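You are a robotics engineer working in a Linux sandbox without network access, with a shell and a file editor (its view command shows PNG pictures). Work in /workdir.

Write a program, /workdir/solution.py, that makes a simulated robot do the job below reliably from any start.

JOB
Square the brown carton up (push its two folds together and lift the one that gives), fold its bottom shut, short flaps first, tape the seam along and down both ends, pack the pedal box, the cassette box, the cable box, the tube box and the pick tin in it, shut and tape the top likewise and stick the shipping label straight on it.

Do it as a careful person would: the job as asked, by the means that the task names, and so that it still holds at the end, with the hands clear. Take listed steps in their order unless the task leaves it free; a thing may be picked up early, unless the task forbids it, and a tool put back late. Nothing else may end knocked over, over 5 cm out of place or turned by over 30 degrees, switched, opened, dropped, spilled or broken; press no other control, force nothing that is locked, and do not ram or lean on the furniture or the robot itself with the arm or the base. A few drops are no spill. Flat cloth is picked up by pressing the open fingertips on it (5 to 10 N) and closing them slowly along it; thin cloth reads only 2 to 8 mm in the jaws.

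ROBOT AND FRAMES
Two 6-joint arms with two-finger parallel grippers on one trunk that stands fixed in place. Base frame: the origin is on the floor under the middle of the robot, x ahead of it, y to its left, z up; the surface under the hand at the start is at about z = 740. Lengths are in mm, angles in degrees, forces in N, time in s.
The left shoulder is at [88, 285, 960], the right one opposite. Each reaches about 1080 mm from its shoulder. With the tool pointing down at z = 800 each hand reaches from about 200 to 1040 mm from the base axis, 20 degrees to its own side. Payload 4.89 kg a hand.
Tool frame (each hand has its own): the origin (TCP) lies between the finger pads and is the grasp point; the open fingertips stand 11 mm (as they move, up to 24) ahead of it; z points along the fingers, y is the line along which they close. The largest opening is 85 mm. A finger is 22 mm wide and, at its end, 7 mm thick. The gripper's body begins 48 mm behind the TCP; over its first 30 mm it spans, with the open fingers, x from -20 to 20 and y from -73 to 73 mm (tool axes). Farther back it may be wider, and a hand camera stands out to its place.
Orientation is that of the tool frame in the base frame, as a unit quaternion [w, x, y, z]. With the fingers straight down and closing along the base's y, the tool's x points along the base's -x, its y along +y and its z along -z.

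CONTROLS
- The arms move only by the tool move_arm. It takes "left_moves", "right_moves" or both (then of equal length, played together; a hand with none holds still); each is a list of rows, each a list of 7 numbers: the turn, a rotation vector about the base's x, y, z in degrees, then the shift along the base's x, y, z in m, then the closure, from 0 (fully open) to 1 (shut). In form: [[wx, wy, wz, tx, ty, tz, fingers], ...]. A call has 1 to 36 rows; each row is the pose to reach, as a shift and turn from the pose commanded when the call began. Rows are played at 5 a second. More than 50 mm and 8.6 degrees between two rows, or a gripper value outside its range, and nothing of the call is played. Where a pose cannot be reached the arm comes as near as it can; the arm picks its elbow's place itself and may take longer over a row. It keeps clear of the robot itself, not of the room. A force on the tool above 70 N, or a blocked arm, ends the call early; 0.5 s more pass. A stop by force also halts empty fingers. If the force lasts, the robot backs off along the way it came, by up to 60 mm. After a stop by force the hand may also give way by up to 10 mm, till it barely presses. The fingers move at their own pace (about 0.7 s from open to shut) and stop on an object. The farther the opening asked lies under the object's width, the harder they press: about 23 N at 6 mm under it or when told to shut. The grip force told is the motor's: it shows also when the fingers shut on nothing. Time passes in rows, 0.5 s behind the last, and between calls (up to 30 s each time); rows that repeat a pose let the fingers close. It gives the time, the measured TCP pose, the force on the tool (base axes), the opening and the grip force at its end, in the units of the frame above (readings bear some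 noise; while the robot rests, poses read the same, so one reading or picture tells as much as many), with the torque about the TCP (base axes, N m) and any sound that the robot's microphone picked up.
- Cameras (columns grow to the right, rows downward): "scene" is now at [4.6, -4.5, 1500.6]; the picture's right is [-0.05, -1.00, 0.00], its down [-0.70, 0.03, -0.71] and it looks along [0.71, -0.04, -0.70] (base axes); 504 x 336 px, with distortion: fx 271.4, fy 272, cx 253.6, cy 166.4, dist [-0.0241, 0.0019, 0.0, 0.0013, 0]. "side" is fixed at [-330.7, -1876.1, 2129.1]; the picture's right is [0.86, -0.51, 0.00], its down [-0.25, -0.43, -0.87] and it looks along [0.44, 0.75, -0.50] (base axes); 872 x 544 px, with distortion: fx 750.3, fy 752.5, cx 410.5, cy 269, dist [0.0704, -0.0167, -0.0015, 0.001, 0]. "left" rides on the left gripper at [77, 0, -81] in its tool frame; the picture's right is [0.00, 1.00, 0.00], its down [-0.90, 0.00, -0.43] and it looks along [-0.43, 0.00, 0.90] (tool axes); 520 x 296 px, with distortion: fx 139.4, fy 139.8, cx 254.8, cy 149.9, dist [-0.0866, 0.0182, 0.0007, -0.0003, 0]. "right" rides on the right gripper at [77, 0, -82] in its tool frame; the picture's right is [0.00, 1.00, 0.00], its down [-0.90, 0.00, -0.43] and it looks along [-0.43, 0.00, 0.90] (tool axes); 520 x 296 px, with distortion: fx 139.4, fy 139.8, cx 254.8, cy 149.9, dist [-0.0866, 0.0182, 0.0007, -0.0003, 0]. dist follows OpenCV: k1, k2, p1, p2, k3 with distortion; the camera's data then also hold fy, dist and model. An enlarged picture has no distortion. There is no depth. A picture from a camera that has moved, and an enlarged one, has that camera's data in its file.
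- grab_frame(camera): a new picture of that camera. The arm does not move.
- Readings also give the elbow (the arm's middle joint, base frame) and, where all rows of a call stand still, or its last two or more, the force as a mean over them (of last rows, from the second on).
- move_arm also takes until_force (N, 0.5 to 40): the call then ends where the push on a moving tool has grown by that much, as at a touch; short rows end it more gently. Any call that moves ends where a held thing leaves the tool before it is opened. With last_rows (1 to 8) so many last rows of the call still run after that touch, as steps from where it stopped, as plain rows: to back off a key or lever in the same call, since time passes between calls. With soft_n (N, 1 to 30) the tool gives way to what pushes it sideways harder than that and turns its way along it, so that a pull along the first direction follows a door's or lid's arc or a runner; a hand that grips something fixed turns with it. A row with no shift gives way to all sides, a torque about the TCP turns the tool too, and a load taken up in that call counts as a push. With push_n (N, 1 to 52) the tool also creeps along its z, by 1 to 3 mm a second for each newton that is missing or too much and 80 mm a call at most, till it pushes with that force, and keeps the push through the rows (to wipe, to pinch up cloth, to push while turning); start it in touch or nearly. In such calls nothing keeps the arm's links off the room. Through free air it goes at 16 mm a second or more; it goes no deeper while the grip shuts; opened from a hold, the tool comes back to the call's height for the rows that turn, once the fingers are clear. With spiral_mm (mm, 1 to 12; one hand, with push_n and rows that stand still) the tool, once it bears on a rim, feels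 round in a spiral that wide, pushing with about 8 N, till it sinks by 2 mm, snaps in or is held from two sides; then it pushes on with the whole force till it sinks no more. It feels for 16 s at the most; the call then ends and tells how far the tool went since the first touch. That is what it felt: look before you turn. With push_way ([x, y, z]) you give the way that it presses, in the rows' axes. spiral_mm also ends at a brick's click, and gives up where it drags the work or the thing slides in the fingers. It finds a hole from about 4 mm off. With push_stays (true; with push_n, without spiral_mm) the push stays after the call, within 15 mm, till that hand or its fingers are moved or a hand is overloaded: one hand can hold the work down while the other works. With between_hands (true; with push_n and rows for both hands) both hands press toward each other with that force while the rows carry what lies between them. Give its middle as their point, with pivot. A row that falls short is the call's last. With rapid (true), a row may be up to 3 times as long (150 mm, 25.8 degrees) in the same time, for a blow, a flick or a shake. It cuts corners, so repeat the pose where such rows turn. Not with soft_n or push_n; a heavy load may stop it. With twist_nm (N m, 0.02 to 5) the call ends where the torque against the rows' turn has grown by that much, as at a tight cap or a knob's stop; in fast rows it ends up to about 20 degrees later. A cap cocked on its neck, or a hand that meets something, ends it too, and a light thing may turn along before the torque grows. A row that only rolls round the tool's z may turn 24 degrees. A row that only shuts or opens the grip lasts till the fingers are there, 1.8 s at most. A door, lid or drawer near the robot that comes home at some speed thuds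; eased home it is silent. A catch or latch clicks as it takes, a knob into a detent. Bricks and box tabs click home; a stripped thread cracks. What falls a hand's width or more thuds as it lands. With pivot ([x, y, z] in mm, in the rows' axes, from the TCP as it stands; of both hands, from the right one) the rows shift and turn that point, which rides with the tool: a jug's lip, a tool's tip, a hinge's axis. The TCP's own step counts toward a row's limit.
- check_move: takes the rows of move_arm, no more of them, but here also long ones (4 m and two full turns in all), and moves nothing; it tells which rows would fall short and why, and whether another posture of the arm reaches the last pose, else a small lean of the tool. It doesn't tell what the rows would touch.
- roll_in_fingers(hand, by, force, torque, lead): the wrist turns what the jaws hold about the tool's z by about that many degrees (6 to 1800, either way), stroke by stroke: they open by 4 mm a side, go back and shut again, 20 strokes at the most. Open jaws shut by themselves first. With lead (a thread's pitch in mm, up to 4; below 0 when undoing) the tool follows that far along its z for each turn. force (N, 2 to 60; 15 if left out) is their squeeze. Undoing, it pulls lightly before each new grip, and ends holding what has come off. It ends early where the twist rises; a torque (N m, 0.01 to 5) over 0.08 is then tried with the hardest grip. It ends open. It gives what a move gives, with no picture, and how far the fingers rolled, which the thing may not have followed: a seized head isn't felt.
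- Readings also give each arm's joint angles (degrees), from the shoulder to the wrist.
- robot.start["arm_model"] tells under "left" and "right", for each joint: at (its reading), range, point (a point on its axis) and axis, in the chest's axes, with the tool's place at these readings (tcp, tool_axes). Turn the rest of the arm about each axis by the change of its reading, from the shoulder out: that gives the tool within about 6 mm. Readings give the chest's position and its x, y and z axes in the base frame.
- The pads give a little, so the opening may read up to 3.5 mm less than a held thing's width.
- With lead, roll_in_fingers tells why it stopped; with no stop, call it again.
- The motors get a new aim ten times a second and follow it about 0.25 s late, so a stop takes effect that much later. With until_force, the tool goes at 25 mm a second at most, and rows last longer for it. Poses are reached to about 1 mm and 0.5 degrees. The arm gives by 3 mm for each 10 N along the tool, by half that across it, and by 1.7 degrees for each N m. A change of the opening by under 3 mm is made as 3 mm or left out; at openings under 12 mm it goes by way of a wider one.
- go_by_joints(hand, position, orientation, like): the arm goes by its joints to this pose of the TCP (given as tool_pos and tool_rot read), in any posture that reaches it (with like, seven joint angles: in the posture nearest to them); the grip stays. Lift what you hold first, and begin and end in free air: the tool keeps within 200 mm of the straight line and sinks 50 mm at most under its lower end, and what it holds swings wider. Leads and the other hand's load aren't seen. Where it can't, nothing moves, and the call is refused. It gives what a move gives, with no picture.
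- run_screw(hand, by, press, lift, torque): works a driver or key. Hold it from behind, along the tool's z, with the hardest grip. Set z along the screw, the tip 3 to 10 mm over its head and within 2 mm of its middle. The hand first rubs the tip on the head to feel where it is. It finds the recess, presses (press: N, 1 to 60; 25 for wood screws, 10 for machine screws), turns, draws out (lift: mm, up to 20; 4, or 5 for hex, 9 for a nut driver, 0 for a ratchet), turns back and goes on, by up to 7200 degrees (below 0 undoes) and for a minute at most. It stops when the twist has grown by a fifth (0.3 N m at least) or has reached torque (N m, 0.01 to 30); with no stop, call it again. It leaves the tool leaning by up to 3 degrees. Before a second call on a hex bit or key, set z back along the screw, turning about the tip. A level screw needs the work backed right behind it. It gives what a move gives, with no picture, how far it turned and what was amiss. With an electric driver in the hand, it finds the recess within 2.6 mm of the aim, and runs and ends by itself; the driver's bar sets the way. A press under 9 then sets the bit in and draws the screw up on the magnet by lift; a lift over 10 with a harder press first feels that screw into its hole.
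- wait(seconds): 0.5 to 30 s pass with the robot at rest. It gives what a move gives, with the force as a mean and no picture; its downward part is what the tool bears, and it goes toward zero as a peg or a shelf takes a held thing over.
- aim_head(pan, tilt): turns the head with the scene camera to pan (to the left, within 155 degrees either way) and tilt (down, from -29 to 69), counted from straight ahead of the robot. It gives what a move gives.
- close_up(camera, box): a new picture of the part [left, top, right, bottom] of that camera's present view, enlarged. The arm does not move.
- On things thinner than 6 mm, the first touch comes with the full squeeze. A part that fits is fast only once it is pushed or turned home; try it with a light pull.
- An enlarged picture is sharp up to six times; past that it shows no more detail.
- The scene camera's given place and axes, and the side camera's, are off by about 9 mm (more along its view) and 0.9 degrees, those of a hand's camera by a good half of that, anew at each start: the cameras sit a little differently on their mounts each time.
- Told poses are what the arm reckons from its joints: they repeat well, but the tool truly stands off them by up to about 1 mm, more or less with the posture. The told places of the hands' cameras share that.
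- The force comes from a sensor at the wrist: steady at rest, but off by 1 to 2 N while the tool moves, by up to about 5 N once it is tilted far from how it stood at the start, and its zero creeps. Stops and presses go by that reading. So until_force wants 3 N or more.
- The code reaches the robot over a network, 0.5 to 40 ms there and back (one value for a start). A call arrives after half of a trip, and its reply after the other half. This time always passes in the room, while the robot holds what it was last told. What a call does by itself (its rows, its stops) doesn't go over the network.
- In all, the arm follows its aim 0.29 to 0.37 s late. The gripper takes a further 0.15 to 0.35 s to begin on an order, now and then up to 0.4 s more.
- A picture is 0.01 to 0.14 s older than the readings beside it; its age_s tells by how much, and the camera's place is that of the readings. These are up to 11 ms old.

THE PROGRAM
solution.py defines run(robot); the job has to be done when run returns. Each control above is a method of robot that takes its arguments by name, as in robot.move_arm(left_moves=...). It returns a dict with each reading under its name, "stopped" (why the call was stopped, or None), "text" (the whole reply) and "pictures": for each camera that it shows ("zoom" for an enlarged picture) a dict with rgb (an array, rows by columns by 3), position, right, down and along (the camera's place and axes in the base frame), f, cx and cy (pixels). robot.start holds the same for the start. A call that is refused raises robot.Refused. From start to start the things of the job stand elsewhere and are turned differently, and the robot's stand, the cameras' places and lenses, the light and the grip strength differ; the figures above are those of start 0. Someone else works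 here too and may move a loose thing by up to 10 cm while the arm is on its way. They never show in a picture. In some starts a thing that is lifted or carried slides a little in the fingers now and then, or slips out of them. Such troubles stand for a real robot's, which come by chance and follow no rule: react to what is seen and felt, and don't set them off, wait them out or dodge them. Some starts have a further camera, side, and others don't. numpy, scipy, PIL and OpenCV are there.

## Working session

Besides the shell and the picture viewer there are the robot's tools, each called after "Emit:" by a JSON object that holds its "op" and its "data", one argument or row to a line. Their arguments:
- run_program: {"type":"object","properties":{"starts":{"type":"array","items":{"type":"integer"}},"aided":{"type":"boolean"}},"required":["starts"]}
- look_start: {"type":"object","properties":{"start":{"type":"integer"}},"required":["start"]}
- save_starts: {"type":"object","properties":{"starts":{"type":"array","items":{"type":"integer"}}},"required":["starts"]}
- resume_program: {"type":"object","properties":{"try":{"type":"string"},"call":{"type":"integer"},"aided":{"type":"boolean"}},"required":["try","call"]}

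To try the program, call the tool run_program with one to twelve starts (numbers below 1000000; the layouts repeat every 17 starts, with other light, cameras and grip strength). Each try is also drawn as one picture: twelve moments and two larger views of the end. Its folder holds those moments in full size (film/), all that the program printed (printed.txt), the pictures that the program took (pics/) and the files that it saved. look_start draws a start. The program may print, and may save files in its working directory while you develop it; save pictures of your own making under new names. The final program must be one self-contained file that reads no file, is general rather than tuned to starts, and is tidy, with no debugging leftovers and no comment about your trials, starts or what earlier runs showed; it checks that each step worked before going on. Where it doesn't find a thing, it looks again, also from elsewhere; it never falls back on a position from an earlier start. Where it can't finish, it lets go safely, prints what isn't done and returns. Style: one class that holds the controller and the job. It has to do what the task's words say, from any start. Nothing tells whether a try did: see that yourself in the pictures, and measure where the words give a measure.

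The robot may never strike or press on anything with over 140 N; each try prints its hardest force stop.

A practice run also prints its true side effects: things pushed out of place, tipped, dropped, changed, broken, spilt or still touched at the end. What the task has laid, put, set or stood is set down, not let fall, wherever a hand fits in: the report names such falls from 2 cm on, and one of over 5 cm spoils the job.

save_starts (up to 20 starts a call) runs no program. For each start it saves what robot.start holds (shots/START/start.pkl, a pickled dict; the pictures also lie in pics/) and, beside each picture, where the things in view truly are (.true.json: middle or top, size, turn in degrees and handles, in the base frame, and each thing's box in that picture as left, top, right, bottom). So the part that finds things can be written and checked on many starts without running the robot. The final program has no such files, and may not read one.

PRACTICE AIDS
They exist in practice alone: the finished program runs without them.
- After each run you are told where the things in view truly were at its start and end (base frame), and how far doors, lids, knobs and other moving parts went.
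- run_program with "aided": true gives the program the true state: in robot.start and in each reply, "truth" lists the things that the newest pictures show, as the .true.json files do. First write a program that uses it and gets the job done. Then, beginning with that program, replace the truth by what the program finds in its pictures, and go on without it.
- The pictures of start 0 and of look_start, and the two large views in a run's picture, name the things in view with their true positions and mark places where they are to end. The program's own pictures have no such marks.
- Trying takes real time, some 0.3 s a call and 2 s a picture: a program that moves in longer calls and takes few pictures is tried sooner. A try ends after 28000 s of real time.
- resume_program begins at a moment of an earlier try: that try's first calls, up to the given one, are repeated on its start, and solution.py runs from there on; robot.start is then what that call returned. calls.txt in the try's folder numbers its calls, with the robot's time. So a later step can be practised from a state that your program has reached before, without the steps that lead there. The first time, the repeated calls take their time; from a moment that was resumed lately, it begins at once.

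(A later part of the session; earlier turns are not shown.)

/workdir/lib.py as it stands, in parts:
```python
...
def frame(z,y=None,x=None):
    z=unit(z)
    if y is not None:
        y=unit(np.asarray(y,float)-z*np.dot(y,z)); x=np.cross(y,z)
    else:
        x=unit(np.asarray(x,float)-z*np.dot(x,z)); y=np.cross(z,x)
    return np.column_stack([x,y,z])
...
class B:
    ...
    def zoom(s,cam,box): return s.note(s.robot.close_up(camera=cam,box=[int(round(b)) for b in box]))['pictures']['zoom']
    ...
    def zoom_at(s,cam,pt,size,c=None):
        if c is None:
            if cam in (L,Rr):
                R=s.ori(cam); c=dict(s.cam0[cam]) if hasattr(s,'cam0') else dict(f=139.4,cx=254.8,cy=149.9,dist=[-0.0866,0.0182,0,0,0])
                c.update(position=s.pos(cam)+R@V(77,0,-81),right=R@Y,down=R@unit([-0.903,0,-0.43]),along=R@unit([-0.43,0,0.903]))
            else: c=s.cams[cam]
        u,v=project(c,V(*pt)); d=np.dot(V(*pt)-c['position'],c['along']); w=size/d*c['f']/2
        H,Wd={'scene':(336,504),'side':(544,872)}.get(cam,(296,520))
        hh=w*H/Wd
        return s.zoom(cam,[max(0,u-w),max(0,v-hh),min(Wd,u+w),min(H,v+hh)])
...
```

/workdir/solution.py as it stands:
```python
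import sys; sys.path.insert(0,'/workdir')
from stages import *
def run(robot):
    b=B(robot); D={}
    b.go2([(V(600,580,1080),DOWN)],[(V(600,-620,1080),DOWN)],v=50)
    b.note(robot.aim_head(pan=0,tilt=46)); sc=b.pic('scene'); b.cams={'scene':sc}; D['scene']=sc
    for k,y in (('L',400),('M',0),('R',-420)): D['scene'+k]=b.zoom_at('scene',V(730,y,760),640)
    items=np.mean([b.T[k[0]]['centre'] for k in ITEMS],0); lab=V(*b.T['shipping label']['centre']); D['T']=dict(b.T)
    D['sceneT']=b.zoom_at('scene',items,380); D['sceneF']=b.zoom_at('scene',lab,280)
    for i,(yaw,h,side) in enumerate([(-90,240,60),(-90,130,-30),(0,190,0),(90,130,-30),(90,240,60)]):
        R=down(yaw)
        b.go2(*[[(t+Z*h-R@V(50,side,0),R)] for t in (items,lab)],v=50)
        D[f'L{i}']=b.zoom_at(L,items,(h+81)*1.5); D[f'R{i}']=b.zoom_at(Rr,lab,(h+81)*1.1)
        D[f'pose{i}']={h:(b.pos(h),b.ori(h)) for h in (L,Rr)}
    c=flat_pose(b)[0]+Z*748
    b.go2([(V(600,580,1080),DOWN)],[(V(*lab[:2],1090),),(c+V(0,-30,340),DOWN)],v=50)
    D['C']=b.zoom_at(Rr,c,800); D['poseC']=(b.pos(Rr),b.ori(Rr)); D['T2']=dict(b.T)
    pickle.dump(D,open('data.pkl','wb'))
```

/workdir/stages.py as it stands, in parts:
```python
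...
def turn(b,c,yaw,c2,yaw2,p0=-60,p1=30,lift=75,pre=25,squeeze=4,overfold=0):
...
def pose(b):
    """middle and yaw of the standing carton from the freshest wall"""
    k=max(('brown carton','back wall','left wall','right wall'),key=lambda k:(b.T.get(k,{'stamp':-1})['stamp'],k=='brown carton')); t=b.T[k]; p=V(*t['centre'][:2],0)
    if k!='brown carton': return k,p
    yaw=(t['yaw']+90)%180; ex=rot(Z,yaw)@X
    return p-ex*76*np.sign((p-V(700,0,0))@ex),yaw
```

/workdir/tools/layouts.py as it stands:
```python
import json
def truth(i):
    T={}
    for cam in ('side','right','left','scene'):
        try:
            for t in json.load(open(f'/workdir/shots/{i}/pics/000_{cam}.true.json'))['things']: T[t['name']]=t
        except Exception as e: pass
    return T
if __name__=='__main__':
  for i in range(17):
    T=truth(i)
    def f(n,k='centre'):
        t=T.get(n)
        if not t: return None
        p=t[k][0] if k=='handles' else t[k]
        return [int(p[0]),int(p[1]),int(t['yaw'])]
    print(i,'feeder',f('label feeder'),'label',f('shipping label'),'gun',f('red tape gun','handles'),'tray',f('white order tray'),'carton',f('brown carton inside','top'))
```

View /workdir/tmp/m.png

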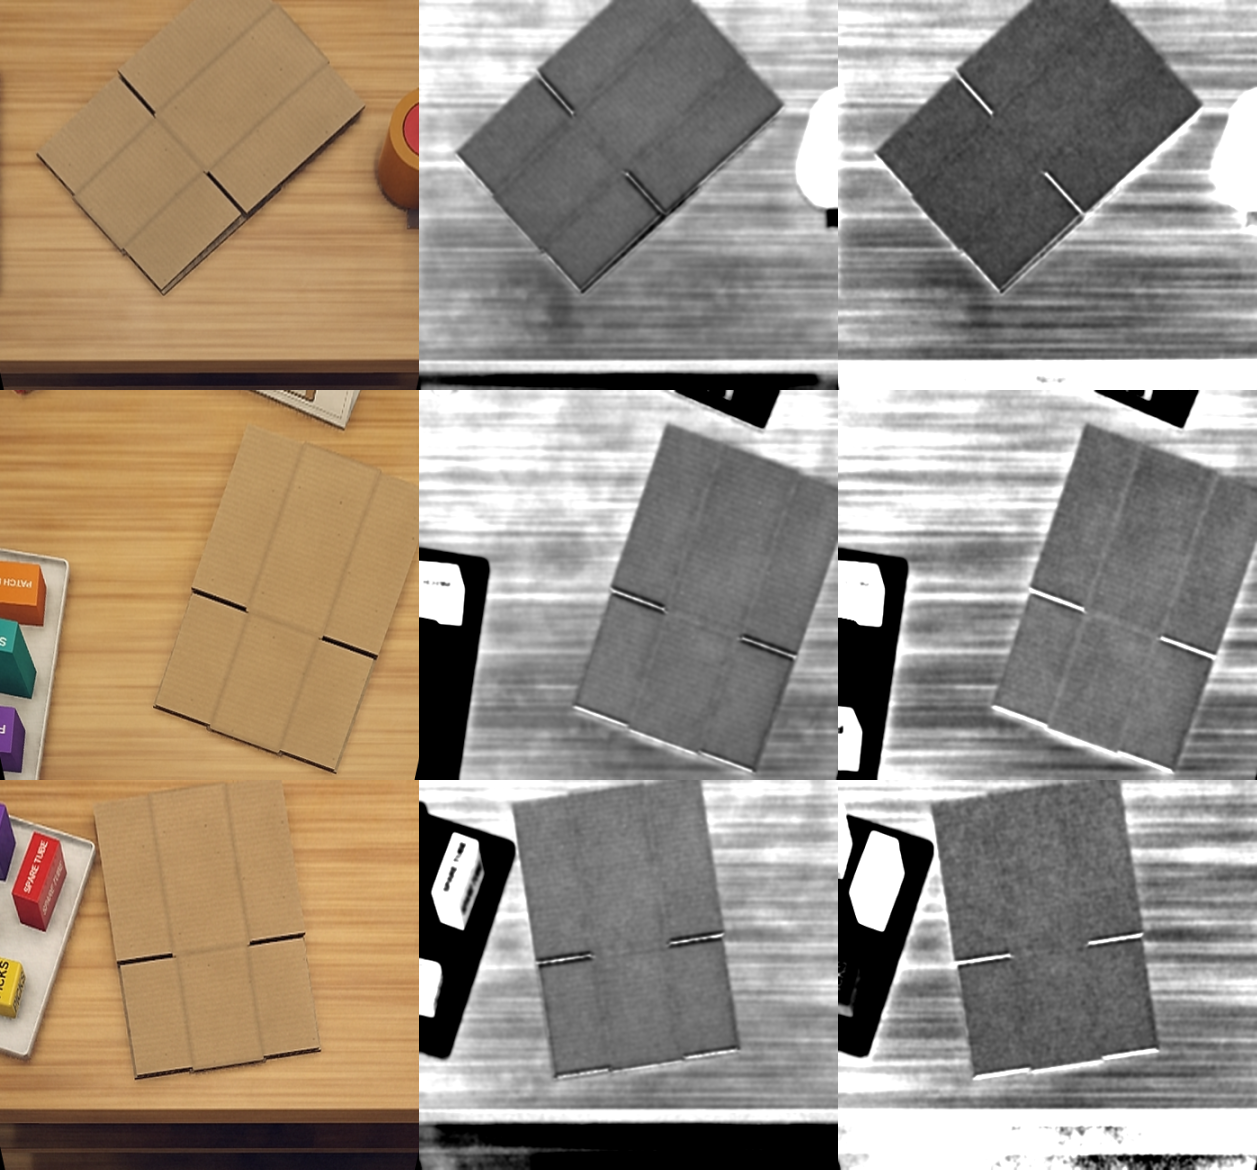

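```bash
mkdir -p /workdir/src && cd /workdir
cat > src/1_head.py <<'E'
"""Erect, tape, pack and label a carton with two arms.

Lengths are in mm, angles in degrees and forces in N. A carton's own frame has its origin on the
floor under the carton's middle, x across the carton (away from the robot) and y along its seam.
"""
from collections import namedtuple
from itertools import combinations, permutations, product

import cv2
import numpy as np
from scipy.optimize import least_squares
from scipy.spatial.transform import Rotation

X, Y, Z = np.eye(3)
LEFT, RIGHT = "left", "right"
SIDE = {LEFT: 1, RIGHT: -1}

TABLE = 740.0
TRAY_FLOOR = TABLE + 4
LABEL_LEVEL = TABLE + 75
LABEL_SIZE = (160.0, 70.0, 0.0)

HALF_LENGTH, HALF_WIDTH, CARD, FLAP = 114.0, 78.0, 4.0, 75.0
FLAT_HALF_LENGTH, FLAT_HALF_WIDTH, SLOT_PLACE = 184.0, 126.0, 36.0
LYING, BOTTOM_UP, UPRIGHT = TABLE + 78, TABLE + 126, TABLE + 52.5  # heights of the walls' middle
HINGE, LID = 47.0, 52.8  # the short flaps' hinges and the shut top, over the walls' middle
WORK_YAW = 50.0  # the carton's heading at which both arms reach all of its faces

# The tape gun's frame: origin in the handle, x toward the nose, z up as it lies on the table.
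GUN_LEVEL = TABLE + 29
GUN_HUB, GUN_ROLLER = np.array([128.0, 29.0, 30.0]), np.array([233.0, -33.0, 0.0])

# Hues and the least saturation of each colour, once the wood is balanced to WOOD.
WOOD = np.array([178.0, 132.0, 82.0])
COLOURS = {"purple": (250, 310, 0.22), "teal": (150, 200, 0.2), "orange": (13, 31, 0.7),
           "red": (340, 371, 0.42), "yellow": (41, 64, 0.42)}

# along: the item's middle along the carton; lean: the hand's lean that keeps it off the end wall;
# on: the height that the item is set down on; depth: how far the fingers reach down its sides.
Item = namedtuple("Item", "name colour size along lean on depth")
ITEMS = [Item("pedal box", "purple", (110, 55, 40), 63, 15, TABLE + 8, 28),
         Item("cassette box", "teal", (112, 36, 72), -84, -18, TABLE + 8, 25),
         Item("cable box", "orange", (90, 50, 30), 66, 15, TABLE + 48, 18),
         Item("tube box", "red", (85, 36, 36), -13, 0, TABLE + 4, 14),
         Item("pick tin", "yellow", (60, 42, 22), -13, 0, TABLE + 40, 16)]

Pose = namedtuple("Pose", "p R opening", defaults=(None, None))  # None: stays as it is
Place = namedtuple("Place", "p yaw")
Found = namedtuple("Found", "place size fit")
View = namedtuple("View", "rgb origin axes f centre")


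class Trouble(Exception):
    """A step did not work out."""


# ---------------------------------------------------------------------------------------- geometry

def vec(*values):
    return np.array(values, float)


def sin(angle):
    return np.sin(np.radians(angle))


def cos(angle):
    return np.cos(np.radians(angle))


def wrap(angle, period=360):
    return (angle + period / 2) % period - period / 2


def rot(axis, angle):
    return Rotation.from_rotvec(axis * np.radians(angle)).as_matrix()


def rotvec(R):
    return np.degrees(Rotation.from_matrix(R).as_rotvec())


def turned(vector):
    return Rotation.from_rotvec(np.radians(vector)).as_matrix()


def down(yaw=0.0):
    """Fingers straight down; at yaw 0 they close along y and the camera is on the robot's side."""
    return rot(Z, yaw) @ np.diag([-1.0, 1.0, -1.0])


def at(place, points):
    """Points of a thing's own frame in the base frame."""
    return place.p + np.asarray(points, float) @ rot(Z, place.yaw).T


def blend(a, b, share):
    return Place(a.p + (b.p - a.p) * share, a.yaw + (b.yaw - a.yaw) * share)


def shifted(pose, shift):
    return pose._replace(p=pose.p + shift)


def tip_reach(opening):
    """How far the fingertips stand ahead of the TCP."""
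    return np.sqrt(57.5 ** 2 - (opening / 2 - 5.7) ** 2) - 33


def tips_at(point, R, opening=0.0, offset=(0.0, 0.0)):
    """The pose with the middle of the fingertips, or a spot beside it, at a point."""
    return Pose(point - R @ vec(*offset, tip_reach(opening)), R, opening)


def touching(point, normal, R, opening=0.0):
    """The pose whose foremost fingertip corner lies in the plane through the point."""
    foremost = 11 * abs(normal @ R[:, 0]) + (opening / 2 + 7) * abs(normal @ R[:, 1])
    return tips_at(point - normal * foremost, R, opening)


def block(size, middle=(0, 0, 0)):
    return np.array(list(product((-0.5, 0.5), repeat=3))) * size + middle


def line(start, end, spacing=4.0):
    start, end = vec(*start), vec(*end)
    return np.linspace(start, end, max(2, int(np.linalg.norm(end - start) / spacing)))


def outline(half_x, half_y, spacing):
    corners = [(half_x, half_y, 0), (-half_x, half_y, 0), (-half_x, -half_y, 0), (half_x, -half_y, 0)]
    return np.vstack([line(corners[i - 1], corners[i], spacing) for i in range(4)])


def climb(score, start, steps, halvings=4):
    """The nearest peak of a score, by a pattern search."""
    best, steps = vec(*start), vec(*steps)
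    top = score(best)
    for _ in range(halvings + 1):
        for _ in range(30):
            trials = [best + sign * step for step in np.diag(steps) for sign in (1, -1)]
            scores = [score(trial) for trial in trials]
            if max(scores) <= top:
                break
            best, top = trials[int(np.argmax(scores))], max(scores)
        steps = steps / 2
    return best, top


# ---------------------------------------------------------------------------------------- pictures

def remounted(view, error):
    """The view from a camera that sits off its told place by a shift and a turn."""
    return view._replace(origin=view.origin + view.axes @ error[:3], axes=view.axes @ turned(error[3:]))


def project(view, points):
    local = (np.asarray(points, float) - view.origin) @ view.axes
    return view.centre + view.f * local[..., :2] / np.maximum(local[..., 2:], 1.0)


def on_level(view, pixels, level):
    """Where the rays of some pixels meet a height."""
    flat = (np.asarray(pixels, float) - view.centre) / view.f
    rays = np.concatenate([flat, np.ones_like(flat[..., :1])], -1) @ view.axes.T
    return view.origin + rays * (level - view.origin[2]) / rays[..., 2:]


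def sample(view, image, points):
    """The values of an image that belongs to the view, at a list or a grid of points."""
    pixels = project(view, points).astype(np.float32)
    values = cv2.remap(image, pixels[None] if pixels.ndim == 2 else pixels, None, cv2.INTER_LINEAR)
    return values[0] if pixels.ndim == 2 else values


def grid(half_x, half_y, spacing):
    """Level points with an odd number of rows (along x) and columns (along y)."""
    x, y = (np.arange(-round(half / spacing), round(half / spacing) + 1) * spacing for half in (half_x, half_y))
    return np.stack(np.broadcast_arrays(x[:, None], y, 0.0), -1)


def blur(image, sigma):
    return cv2.GaussianBlur(image, (0, 0), sigma)


def morph(mask, operation, size):
    kernel = cv2.getStructuringElement(cv2.MORPH_ELLIPSE, (size, size))
    return cv2.morphologyEx(mask.astype(np.uint8), operation, kernel) > 0


def hsv(rgb):
    return np.moveaxis(cv2.cvtColor(blur(rgb, 0.7), cv2.COLOR_RGB2HSV), -1, 0)


def coloured(rgb, colour):
    hue, saturation, value = hsv(rgb)
    if colour == "white":
        return (saturation < 0.24) & (value > 125)
    if colour == "wood":
        return (hue > 20) & (hue < 43) & (saturation > 0.28) & (saturation < 0.72) & (value > 45)
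    low, high, least = COLOURS[colour]
    return ((hue - low) % 360 < high - low) & (saturation > least) & (value > 28)


def blobs(mask, count):
    """The largest patches of a mask, with the print on them filled in."""
    mask = morph(morph(mask, cv2.MORPH_OPEN, 2), cv2.MORPH_CLOSE, 5)
    contours = cv2.findContours(mask.astype(np.uint8), cv2.RETR_EXTERNAL, cv2.CHAIN_APPROX_SIMPLE)[0]
    largest = sorted(contours, key=cv2.contourArea, reverse=True)[:count]
    return [cv2.drawContours(np.zeros(mask.shape, np.uint8), [contour], 0, 1, -1) > 0
            for contour in largest if cv2.contourArea(contour) > 60]


def silhouette(view, solids):
    canvas = np.zeros(view.rgb.shape[:2], np.uint8)
    for corners in solids:
        pixels = np.clip(project(view, corners) * 16, -3e4, 3e4).astype(np.int32)
        cv2.fillConvexPoly(canvas, cv2.convexHull(pixels), 1, cv2.LINE_8, 4)
    return canvas > 0


def fit_solids(view, mask, hidden, solids, starts):
    """The place at which convex solids cover a mask best, and the share that they have in common."""
    seen, level = ~hidden | mask, starts[0].p[2]

    def overlap(state):
        place = Place(vec(state[0], state[1], level), state[2])
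        shape = silhouette(view, [at(place, solid) for solid in solids])
        return np.count_nonzero(shape & mask) / np.count_nonzero(shape & seen | mask)

    rough = [climb(overlap, (*start.p[:2], start.yaw), (8, 8, 10), 0) for start in starts]
    state, fit = climb(overlap, max(rough, key=lambda result: result[1])[0], (4, 4, 4))
    return Place(vec(state[0], state[1], level), state[2]), fit


def middle_of(view, mask, level):
    return on_level(view, np.argwhere(mask).mean(0)[::-1], level)


def spot_block(view, colour, sizes, floor):
    """The block of this colour that stands on the floor, in whichever of the sizes fits best."""
    hidden = hsv(view.rgb)[2] < 28
    if colour != "white":
        for other in COLOURS.keys() - {colour}:
            hidden |= morph(coloured(view.rgb, other), cv2.MORPH_CLOSE, 7)
    found = []
    for mask, size in product(blobs(coloured(view.rgb, colour), 3), sizes):
        middle = middle_of(view, mask, floor + size[2] / 2)
        starts = [Place(middle, yaw) for yaw in (-60, -15, 30, 75)]
        if 0.4 < mask.sum() / (1 + silhouette(view, [middle + block(size)]).sum()) < 2:
            place, fit = fit_solids(view, mask, hidden, [block(size)], starts)
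            found.append(Found(Place(place.p, wrap(place.yaw, 180)), size, fit))
    return max(found, key=lambda one: one.fit, default=None)


def spot_gun(view):
    """The tape gun on the table, by its red hub and handle."""
    hub = GUN_HUB + [(36 * cos(angle), 36 * sin(angle), 0) for angle in range(0, 360, 20)]
    handle = block((125, 19, 28))
    hidden, found = hsv(view.rgb)[2] < 28, []
    for hub_mask, handle_mask in permutations(blobs(coloured(view.rgb, "red"), 4), 2):
        grip = middle_of(view, handle_mask, GUN_LEVEL)
        x, y, _ = middle_of(view, hub_mask, GUN_LEVEL + GUN_HUB[2]) - grip
        if abs(np.hypot(x, y) - np.hypot(*GUN_HUB[:2])) < 30:
            yaw = np.degrees(np.arctan2(y, x) - np.arctan2(GUN_HUB[1], GUN_HUB[0]))
            place, fit = fit_solids(view, hub_mask | handle_mask, hidden, [hub, handle], [Place(grip, yaw)])
            found.append(Found(place, None, fit))
    return max(found, key=lambda one: one.fit, default=None)


def spot_flat_carton(view, around, reach):
    """The flat carton, by the two slots between the flaps of its upper layer.

    Its y points to the side of the short wall, which puts its bottom flaps toward its -x.
    """
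    level, spacing = TABLE + 12, 2.0
    grey = np.log(view.rgb.mean(2) + 8)
    dark = np.minimum(cv2.morphologyEx(blur(grey, 0.6), cv2.MORPH_BLACKHAT, np.ones((11, 11))), 0.8)
    wood = morph(coloured(view.rgb, "wood"), cv2.MORPH_CLOSE, 9)
    dark = np.where(morph(wood, cv2.MORPH_ERODE, 3), dark, 0).astype(np.float32)
    slots = np.vstack([line((side * 52, 0, 0), (side * 125, 0, 0), 2) for side in (1, -1)])
    plain = np.vstack([line((-48, 0, 0), (48, 0, 0), 2), line((128, 0, 0), (160, 0, 0), 2),
                       line((-128, 0, 0), (-160, 0, 0), 2)])
    points = vec(*around[:2], level) + grid(reach + 130, reach + 130, spacing)
    plan, best = blur(sample(view, dark, points), 1.0), (-np.inf, None)
    for yaw in range(0, 180, 2):
        kernel = np.zeros((165, 165), np.float32)
        for marks, weight in ((slots, 1), (plain, -1)):
            cells = np.round(marks @ rot(Z, yaw).T / spacing).astype(int) + 82
            kernel[cells[:, 0], cells[:, 1]] = weight
        response = cv2.filter2D(plan, -1, kernel, borderType=cv2.BORDER_CONSTANT)
        if response.max() > best[0]:
            best = response.max(), (*points.reshape(-1, 3)[response.argmax()][:2], yaw)
    smooth = blur(dark, 1.0)

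    def darkness(state, marks):
        return sample(view, smooth, at(Place(vec(*state[:2], level), state[2]), marks))

    state, _ = climb(lambda s: darkness(s, slots).sum() - 0.5 * darkness(s, plain).sum(), best[1], (2, 2, 1))
    fit = np.mean(darkness(state, slots) > 0.15) - np.mean(darkness(state, plain) > 0.15)
    slot = Place(vec(*state[:2], level), state[2])

    logs = np.log(blur(view.rgb, 1.5) + 8)
    look = np.dstack([4 * (logs[..., 0] - logs[..., 1]), 2 * (logs[..., 0] - logs[..., 2]),
                      3 * (logs[..., 1] - blur(logs[..., 1], 6))])
    card, *beyond = (sample(view, look, at(slot, grid(110, 22, 3) + Y * y)) for y in (100, 182, -182))
    card = np.median(np.vstack([card, sample(view, look, at(slot, grid(110, 22, 3) - Y * 100))]), (0, 1))
    ahead, behind = (np.median(np.abs(strip - card).sum(2)) for strip in beyond)
    yaw = wrap(slot.yaw + (0 if ahead > behind else 180))
    return Found(Place(vec(*state[:2], 0) - rot(Z, yaw) @ Y * SLOT_PLACE, yaw), (ahead, behind), fit)


def match_patch(anchor, view, patch, half_size):
    """Where another view shows a level patch of the anchor view, or None."""
    spacing, search = 0.7, 45

    def detail(source, margin):
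        plan = sample(source, source.rgb.mean(2), at(patch, grid(*(vec(*half_size) + margin), spacing)))
        return blur(plan, 1.0) - blur(plan, 7.0)

    response = cv2.matchTemplate(detail(view, search), detail(anchor, 0), cv2.TM_CCOEFF_NORMED)
    _, peak, _, (column, row) = cv2.minMaxLoc(response)
    if peak < 0.5 or not (0 < row < response.shape[0] - 1 and 0 < column < response.shape[1] - 1):
        return None
    fine = [(before - after) / (2 * (before + after - 2 * peak))
            for before, _, after in (response[row - 1:row + 2, column], response[row, column - 1:column + 2])]
    shift = (vec(row, column) + fine - (vec(*response.shape) - 1) / 2) * spacing
    return at(patch, (*shift, 0))
E
cat > /tmp/v1.py <<'E'
import sys; sys.path.insert(0,'/workdir/tools')
exec(open('/workdir/src/1_head.py').read())
from layouts import truth
import glob,json,time
np.set_printoptions(precision=1,suppress=True,linewidth=200)
def load(f,gain=None):
    c=json.load(open(f.replace('.png','.json'))); rgb=cv2.imread(f)[:,:,::-1].astype(np.float32)
    if gain is not None: rgb=rgb*gain.astype(np.float32)
    return View(rgb,vec(*c['position']),np.column_stack([c['right'],c['down'],c['along']]),c['f'],vec(c['cx'],c['cy']))
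def calib(d,verbose=True):
    T=truth(int(d.split('start')[1])%17); F=sorted(glob.glob(d+'/pics/*zoom.png'))
    v=load(F[1]); gain=WOOD/np.median(v.rgb[coloured(v.rgb,'wood')],0)
    S=[load(f,gain) for f in F[:5]]; t0=time.time()
    items=[spot_block(S[3],it.colour,[it.size],TRAY_FLOOR) for it in ITEMS]
    if None in items or min(i.fit for i in items)<.7: S[3]=S[0]; items=[spot_block(S[3],it.colour,[it.size],TRAY_FLOOR) for it in ITEMS]
    lab=spot_block(S[4],'white',[LABEL_SIZE],LABEL_LEVEL)
    print(d,'fits',[round(i.fit,2) for i in items+[lab]],round(time.time()-t0,1))
    hands={LEFT:[load(f) for f in F[5:15:2]],RIGHT:[load(f) for f in F[6:16:2]]}
    patches=[(LEFT,S[3],Place(i.place.p+Z*i.size[2]/2,i.place.yaw),(i.size[0]/2-4,i.size[1]/2-3)) for i in items]
    patches+=[(RIGHT,S[4],Place(at(lab.place,(x,0,0)),lab.place.yaw),(30,40)) for x in (-35,35)]
    err={k:np.zeros(6) for k in ('scene',LEFT,RIGHT)}
    for rnd in range(2):
        M=[]
        for h,an,patch,half in patches:
            px=project(an,patch.p); a2=remounted(an,err['scene']); p2=Place(on_level(a2,px,patch.p[2]),patch.yaw)
            for k,v in enumerate(hands[h]):
                if k not in USE: continue
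                v2=remounted(v,err[h]); q=match_patch(a2,v2,p2,half)
                if q is not None: M.append((h,an,px,v,project(v2,q),patch.p[2]))
        def res(x):
            e=dict(zip(err,x.reshape(3,6)))
            r=[(on_level(remounted(an,e['scene']),px,z)-on_level(remounted(v,e[h]),q,z))[:2] for h,an,px,v,q,z in M]
            return np.concatenate(r+[x*np.tile([.08]*3+[.8]*3,3)])
        s=least_squares(res,np.concatenate(list(err.values())),loss='soft_l1',f_scale=1.0)
        err=dict(zip(err,s.x.reshape(3,6))); r=np.linalg.norm(s.fun[:-18].reshape(-1,2),axis=1)
    print('  n',sum(m[0]==LEFT for m in M),sum(m[0]==RIGHT for m in M),'res',np.percentile(r,[50,90,100]),err,round(time.time()-t0,1))
    S=[remounted(v,err['scene']) for v in S]
    o=''
    for it in ITEMS:
        f=spot_block(S[3],it.colour,[it.size],TRAY_FLOOR); t=T[it.name]; o+=f" {it.name[:4]} {(f.place.p-t['centre'])[:2]} {wrap(f.place.yaw-t['yaw'],180):.1f}"
    f=spot_block(S[4],'white',[LABEL_SIZE],LABEL_LEVEL); t=T['shipping label']; o+=f" lab {(f.place.p-t['centre'])[:2]} {wrap(f.place.yaw-t['yaw']-90,180):.1f}"
    print(o)
    f=spot_gun(S[2]); t=T['red tape gun']; print(f" gun {(f.place.p-t['handles'][0])[:2]} {f.place.yaw-t['yaw']:.1f} fit {f.fit:.2f}",end='')
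    t0=time.time(); f=spot_flat_carton(S[1],vec(730,0,0),250); t=T['brown carton inside']; R=rot(Z,t['yaw']+90); c=vec(*t['top'][:2],0)+R@vec(45,-75,0)
    print(f" flat {(f.place.p-c)[:2]} own {(R.T@(f.place.p-c))[:2]} {wrap(f.place.yaw-t['yaw']-90):.1f} fit {f.fit:.2f} {np.round(f.size,2)*100}",round(time.time()-t0,1))
for USE in ([0,1,2,3,4],[0,2,3]):
  for d in sorted(glob.glob('/workdir/runs/047*')): calib(d)
E
python3 /tmp/v1.py
```

```text
/workdir/runs/047_start18 fits [np.float64(0.93), np.float64(0.95), np.float64(0.71), np.float64(0.79), np.float64(0.7), np.float64(0.98)] 0.3
  n 18 10 res [ 0.2  0.6 53.7] {'scene': array([ 2.7, -5. ,  6.2, -0.2,  0.4, -0.1]), 'left': array([-4. ,  5.2,  6.2,  0.2,  0.3, -0.7]), 'right': array([-2.5,  1.4,  2.2, -0.3, -0.1, -0.4])} 1.1
 peda [-6.7 -1.8] 2.8 cass [-0.9 -3.3] -1.0 cabl [ 5.6 -1.1] -4.5 tube [-1.8 -0.3] 7.5 pick [7.4 0.8] 7.2 lab [-2.  -0.4] -0.2
 gun [-3.4 -1.2] 0.5 fit 0.84 flat [-3.6 -5.1] own [-6.1 -1.4] 0.1 fit 0.91 [28.  4.] 0.4
/workdir/runs/047_start21 fits [np.float64(0.98), np.float64(0.98), np.float64(0.97), np.float64(0.97), np.float64(0.74), np.float64(0.5)] 0.1
  n 23 2 res [ 0.5  1.  33.9] {'scene': array([ 4.7, -2.2,  6.8, -1.6, -0.3, -0.9]), 'left': array([ 2.7,  0.9, 12. , -0.2,  0. , -0.7]), 'right': array([ 23.4, -25.3,  83.7,   2.5,   0.7,  -3.7])} 1.4Traceback (most recent call last):
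  File "/tmp/v1.py", line 47, in <module>
    for d in sorted(glob.glob('/workdir/runs/047*')): calib(d)
                                                      ~~~~~^^^
  File "/tmp/v1.py", line 41, in calib
    f=spot_block(S[4],'white',[LABEL_SIZE],LABEL_LEVEL); t=T['shipping label']; o+=f" lab {(f.place.p-t['centre'])[:2]} {wrap(f.place.yaw-t['yaw']-90,180):.1f}"
                                                                                            ^^^^^^^
AttributeError: 'NoneType' object has no attribute 'place'
```

```bash
cd /workdir && ls -la . src tools
```

```text
.:
total 96
drwxr-xr-x 10 agent agent  4096 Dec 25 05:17 .
drwxr-xr-x 22 root  root   4096 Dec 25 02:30 ..
drwxr-xr-x  2 agent agent  4096 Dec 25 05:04 __pycache__
-rw-r--r--  1 agent agent   806 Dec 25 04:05 grip.pkl
-rw-r--r--  1 agent agent  4849 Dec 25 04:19 kin.py
-rw-r--r--  1 agent agent  7324 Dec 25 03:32 lib.py
drwxr-xr-x  2 agent agent  4096 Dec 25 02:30 pics
drwxr-xr-x 51 agent agent  4096 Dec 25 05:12 runs
drwxr-xr-x 19 agent agent  4096 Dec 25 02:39 shots
-rw-r--r--  1 agent agent  1145 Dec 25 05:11 solution.py
drwxr-xr-x  2 agent agent  4096 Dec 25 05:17 src
-rw-r--r--  1 agent agent 17394 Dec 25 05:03 stages.py
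drwxr-xr-x  3 agent agent  4096 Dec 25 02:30 start0
drwxr-xr-x  2 agent agent  4096 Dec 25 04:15 tmp
drwxr-xr-x  2 agent agent  4096 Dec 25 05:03 tools

src:
total 24
drwxr-xr-x  2 agent agent  4096 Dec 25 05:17 .
drwxr-xr-x 10 agent agent  4096 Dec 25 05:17 ..
-rw-r--r--  1 agent agent 14096 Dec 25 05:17 1_head.py

tools:
total 20
drwxr-xr-x  2 agent agent 4096 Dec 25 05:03 .
drwxr-xr-x 10 agent agent 4096 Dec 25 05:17 ..
-rwxr-xr-x  1 agent agent  307 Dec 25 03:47 last.sh
-rw-r--r--  1 agent agent  658 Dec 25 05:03 layouts.py
-rw-r--r--  1 agent agent  815 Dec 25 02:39 mont.py
```

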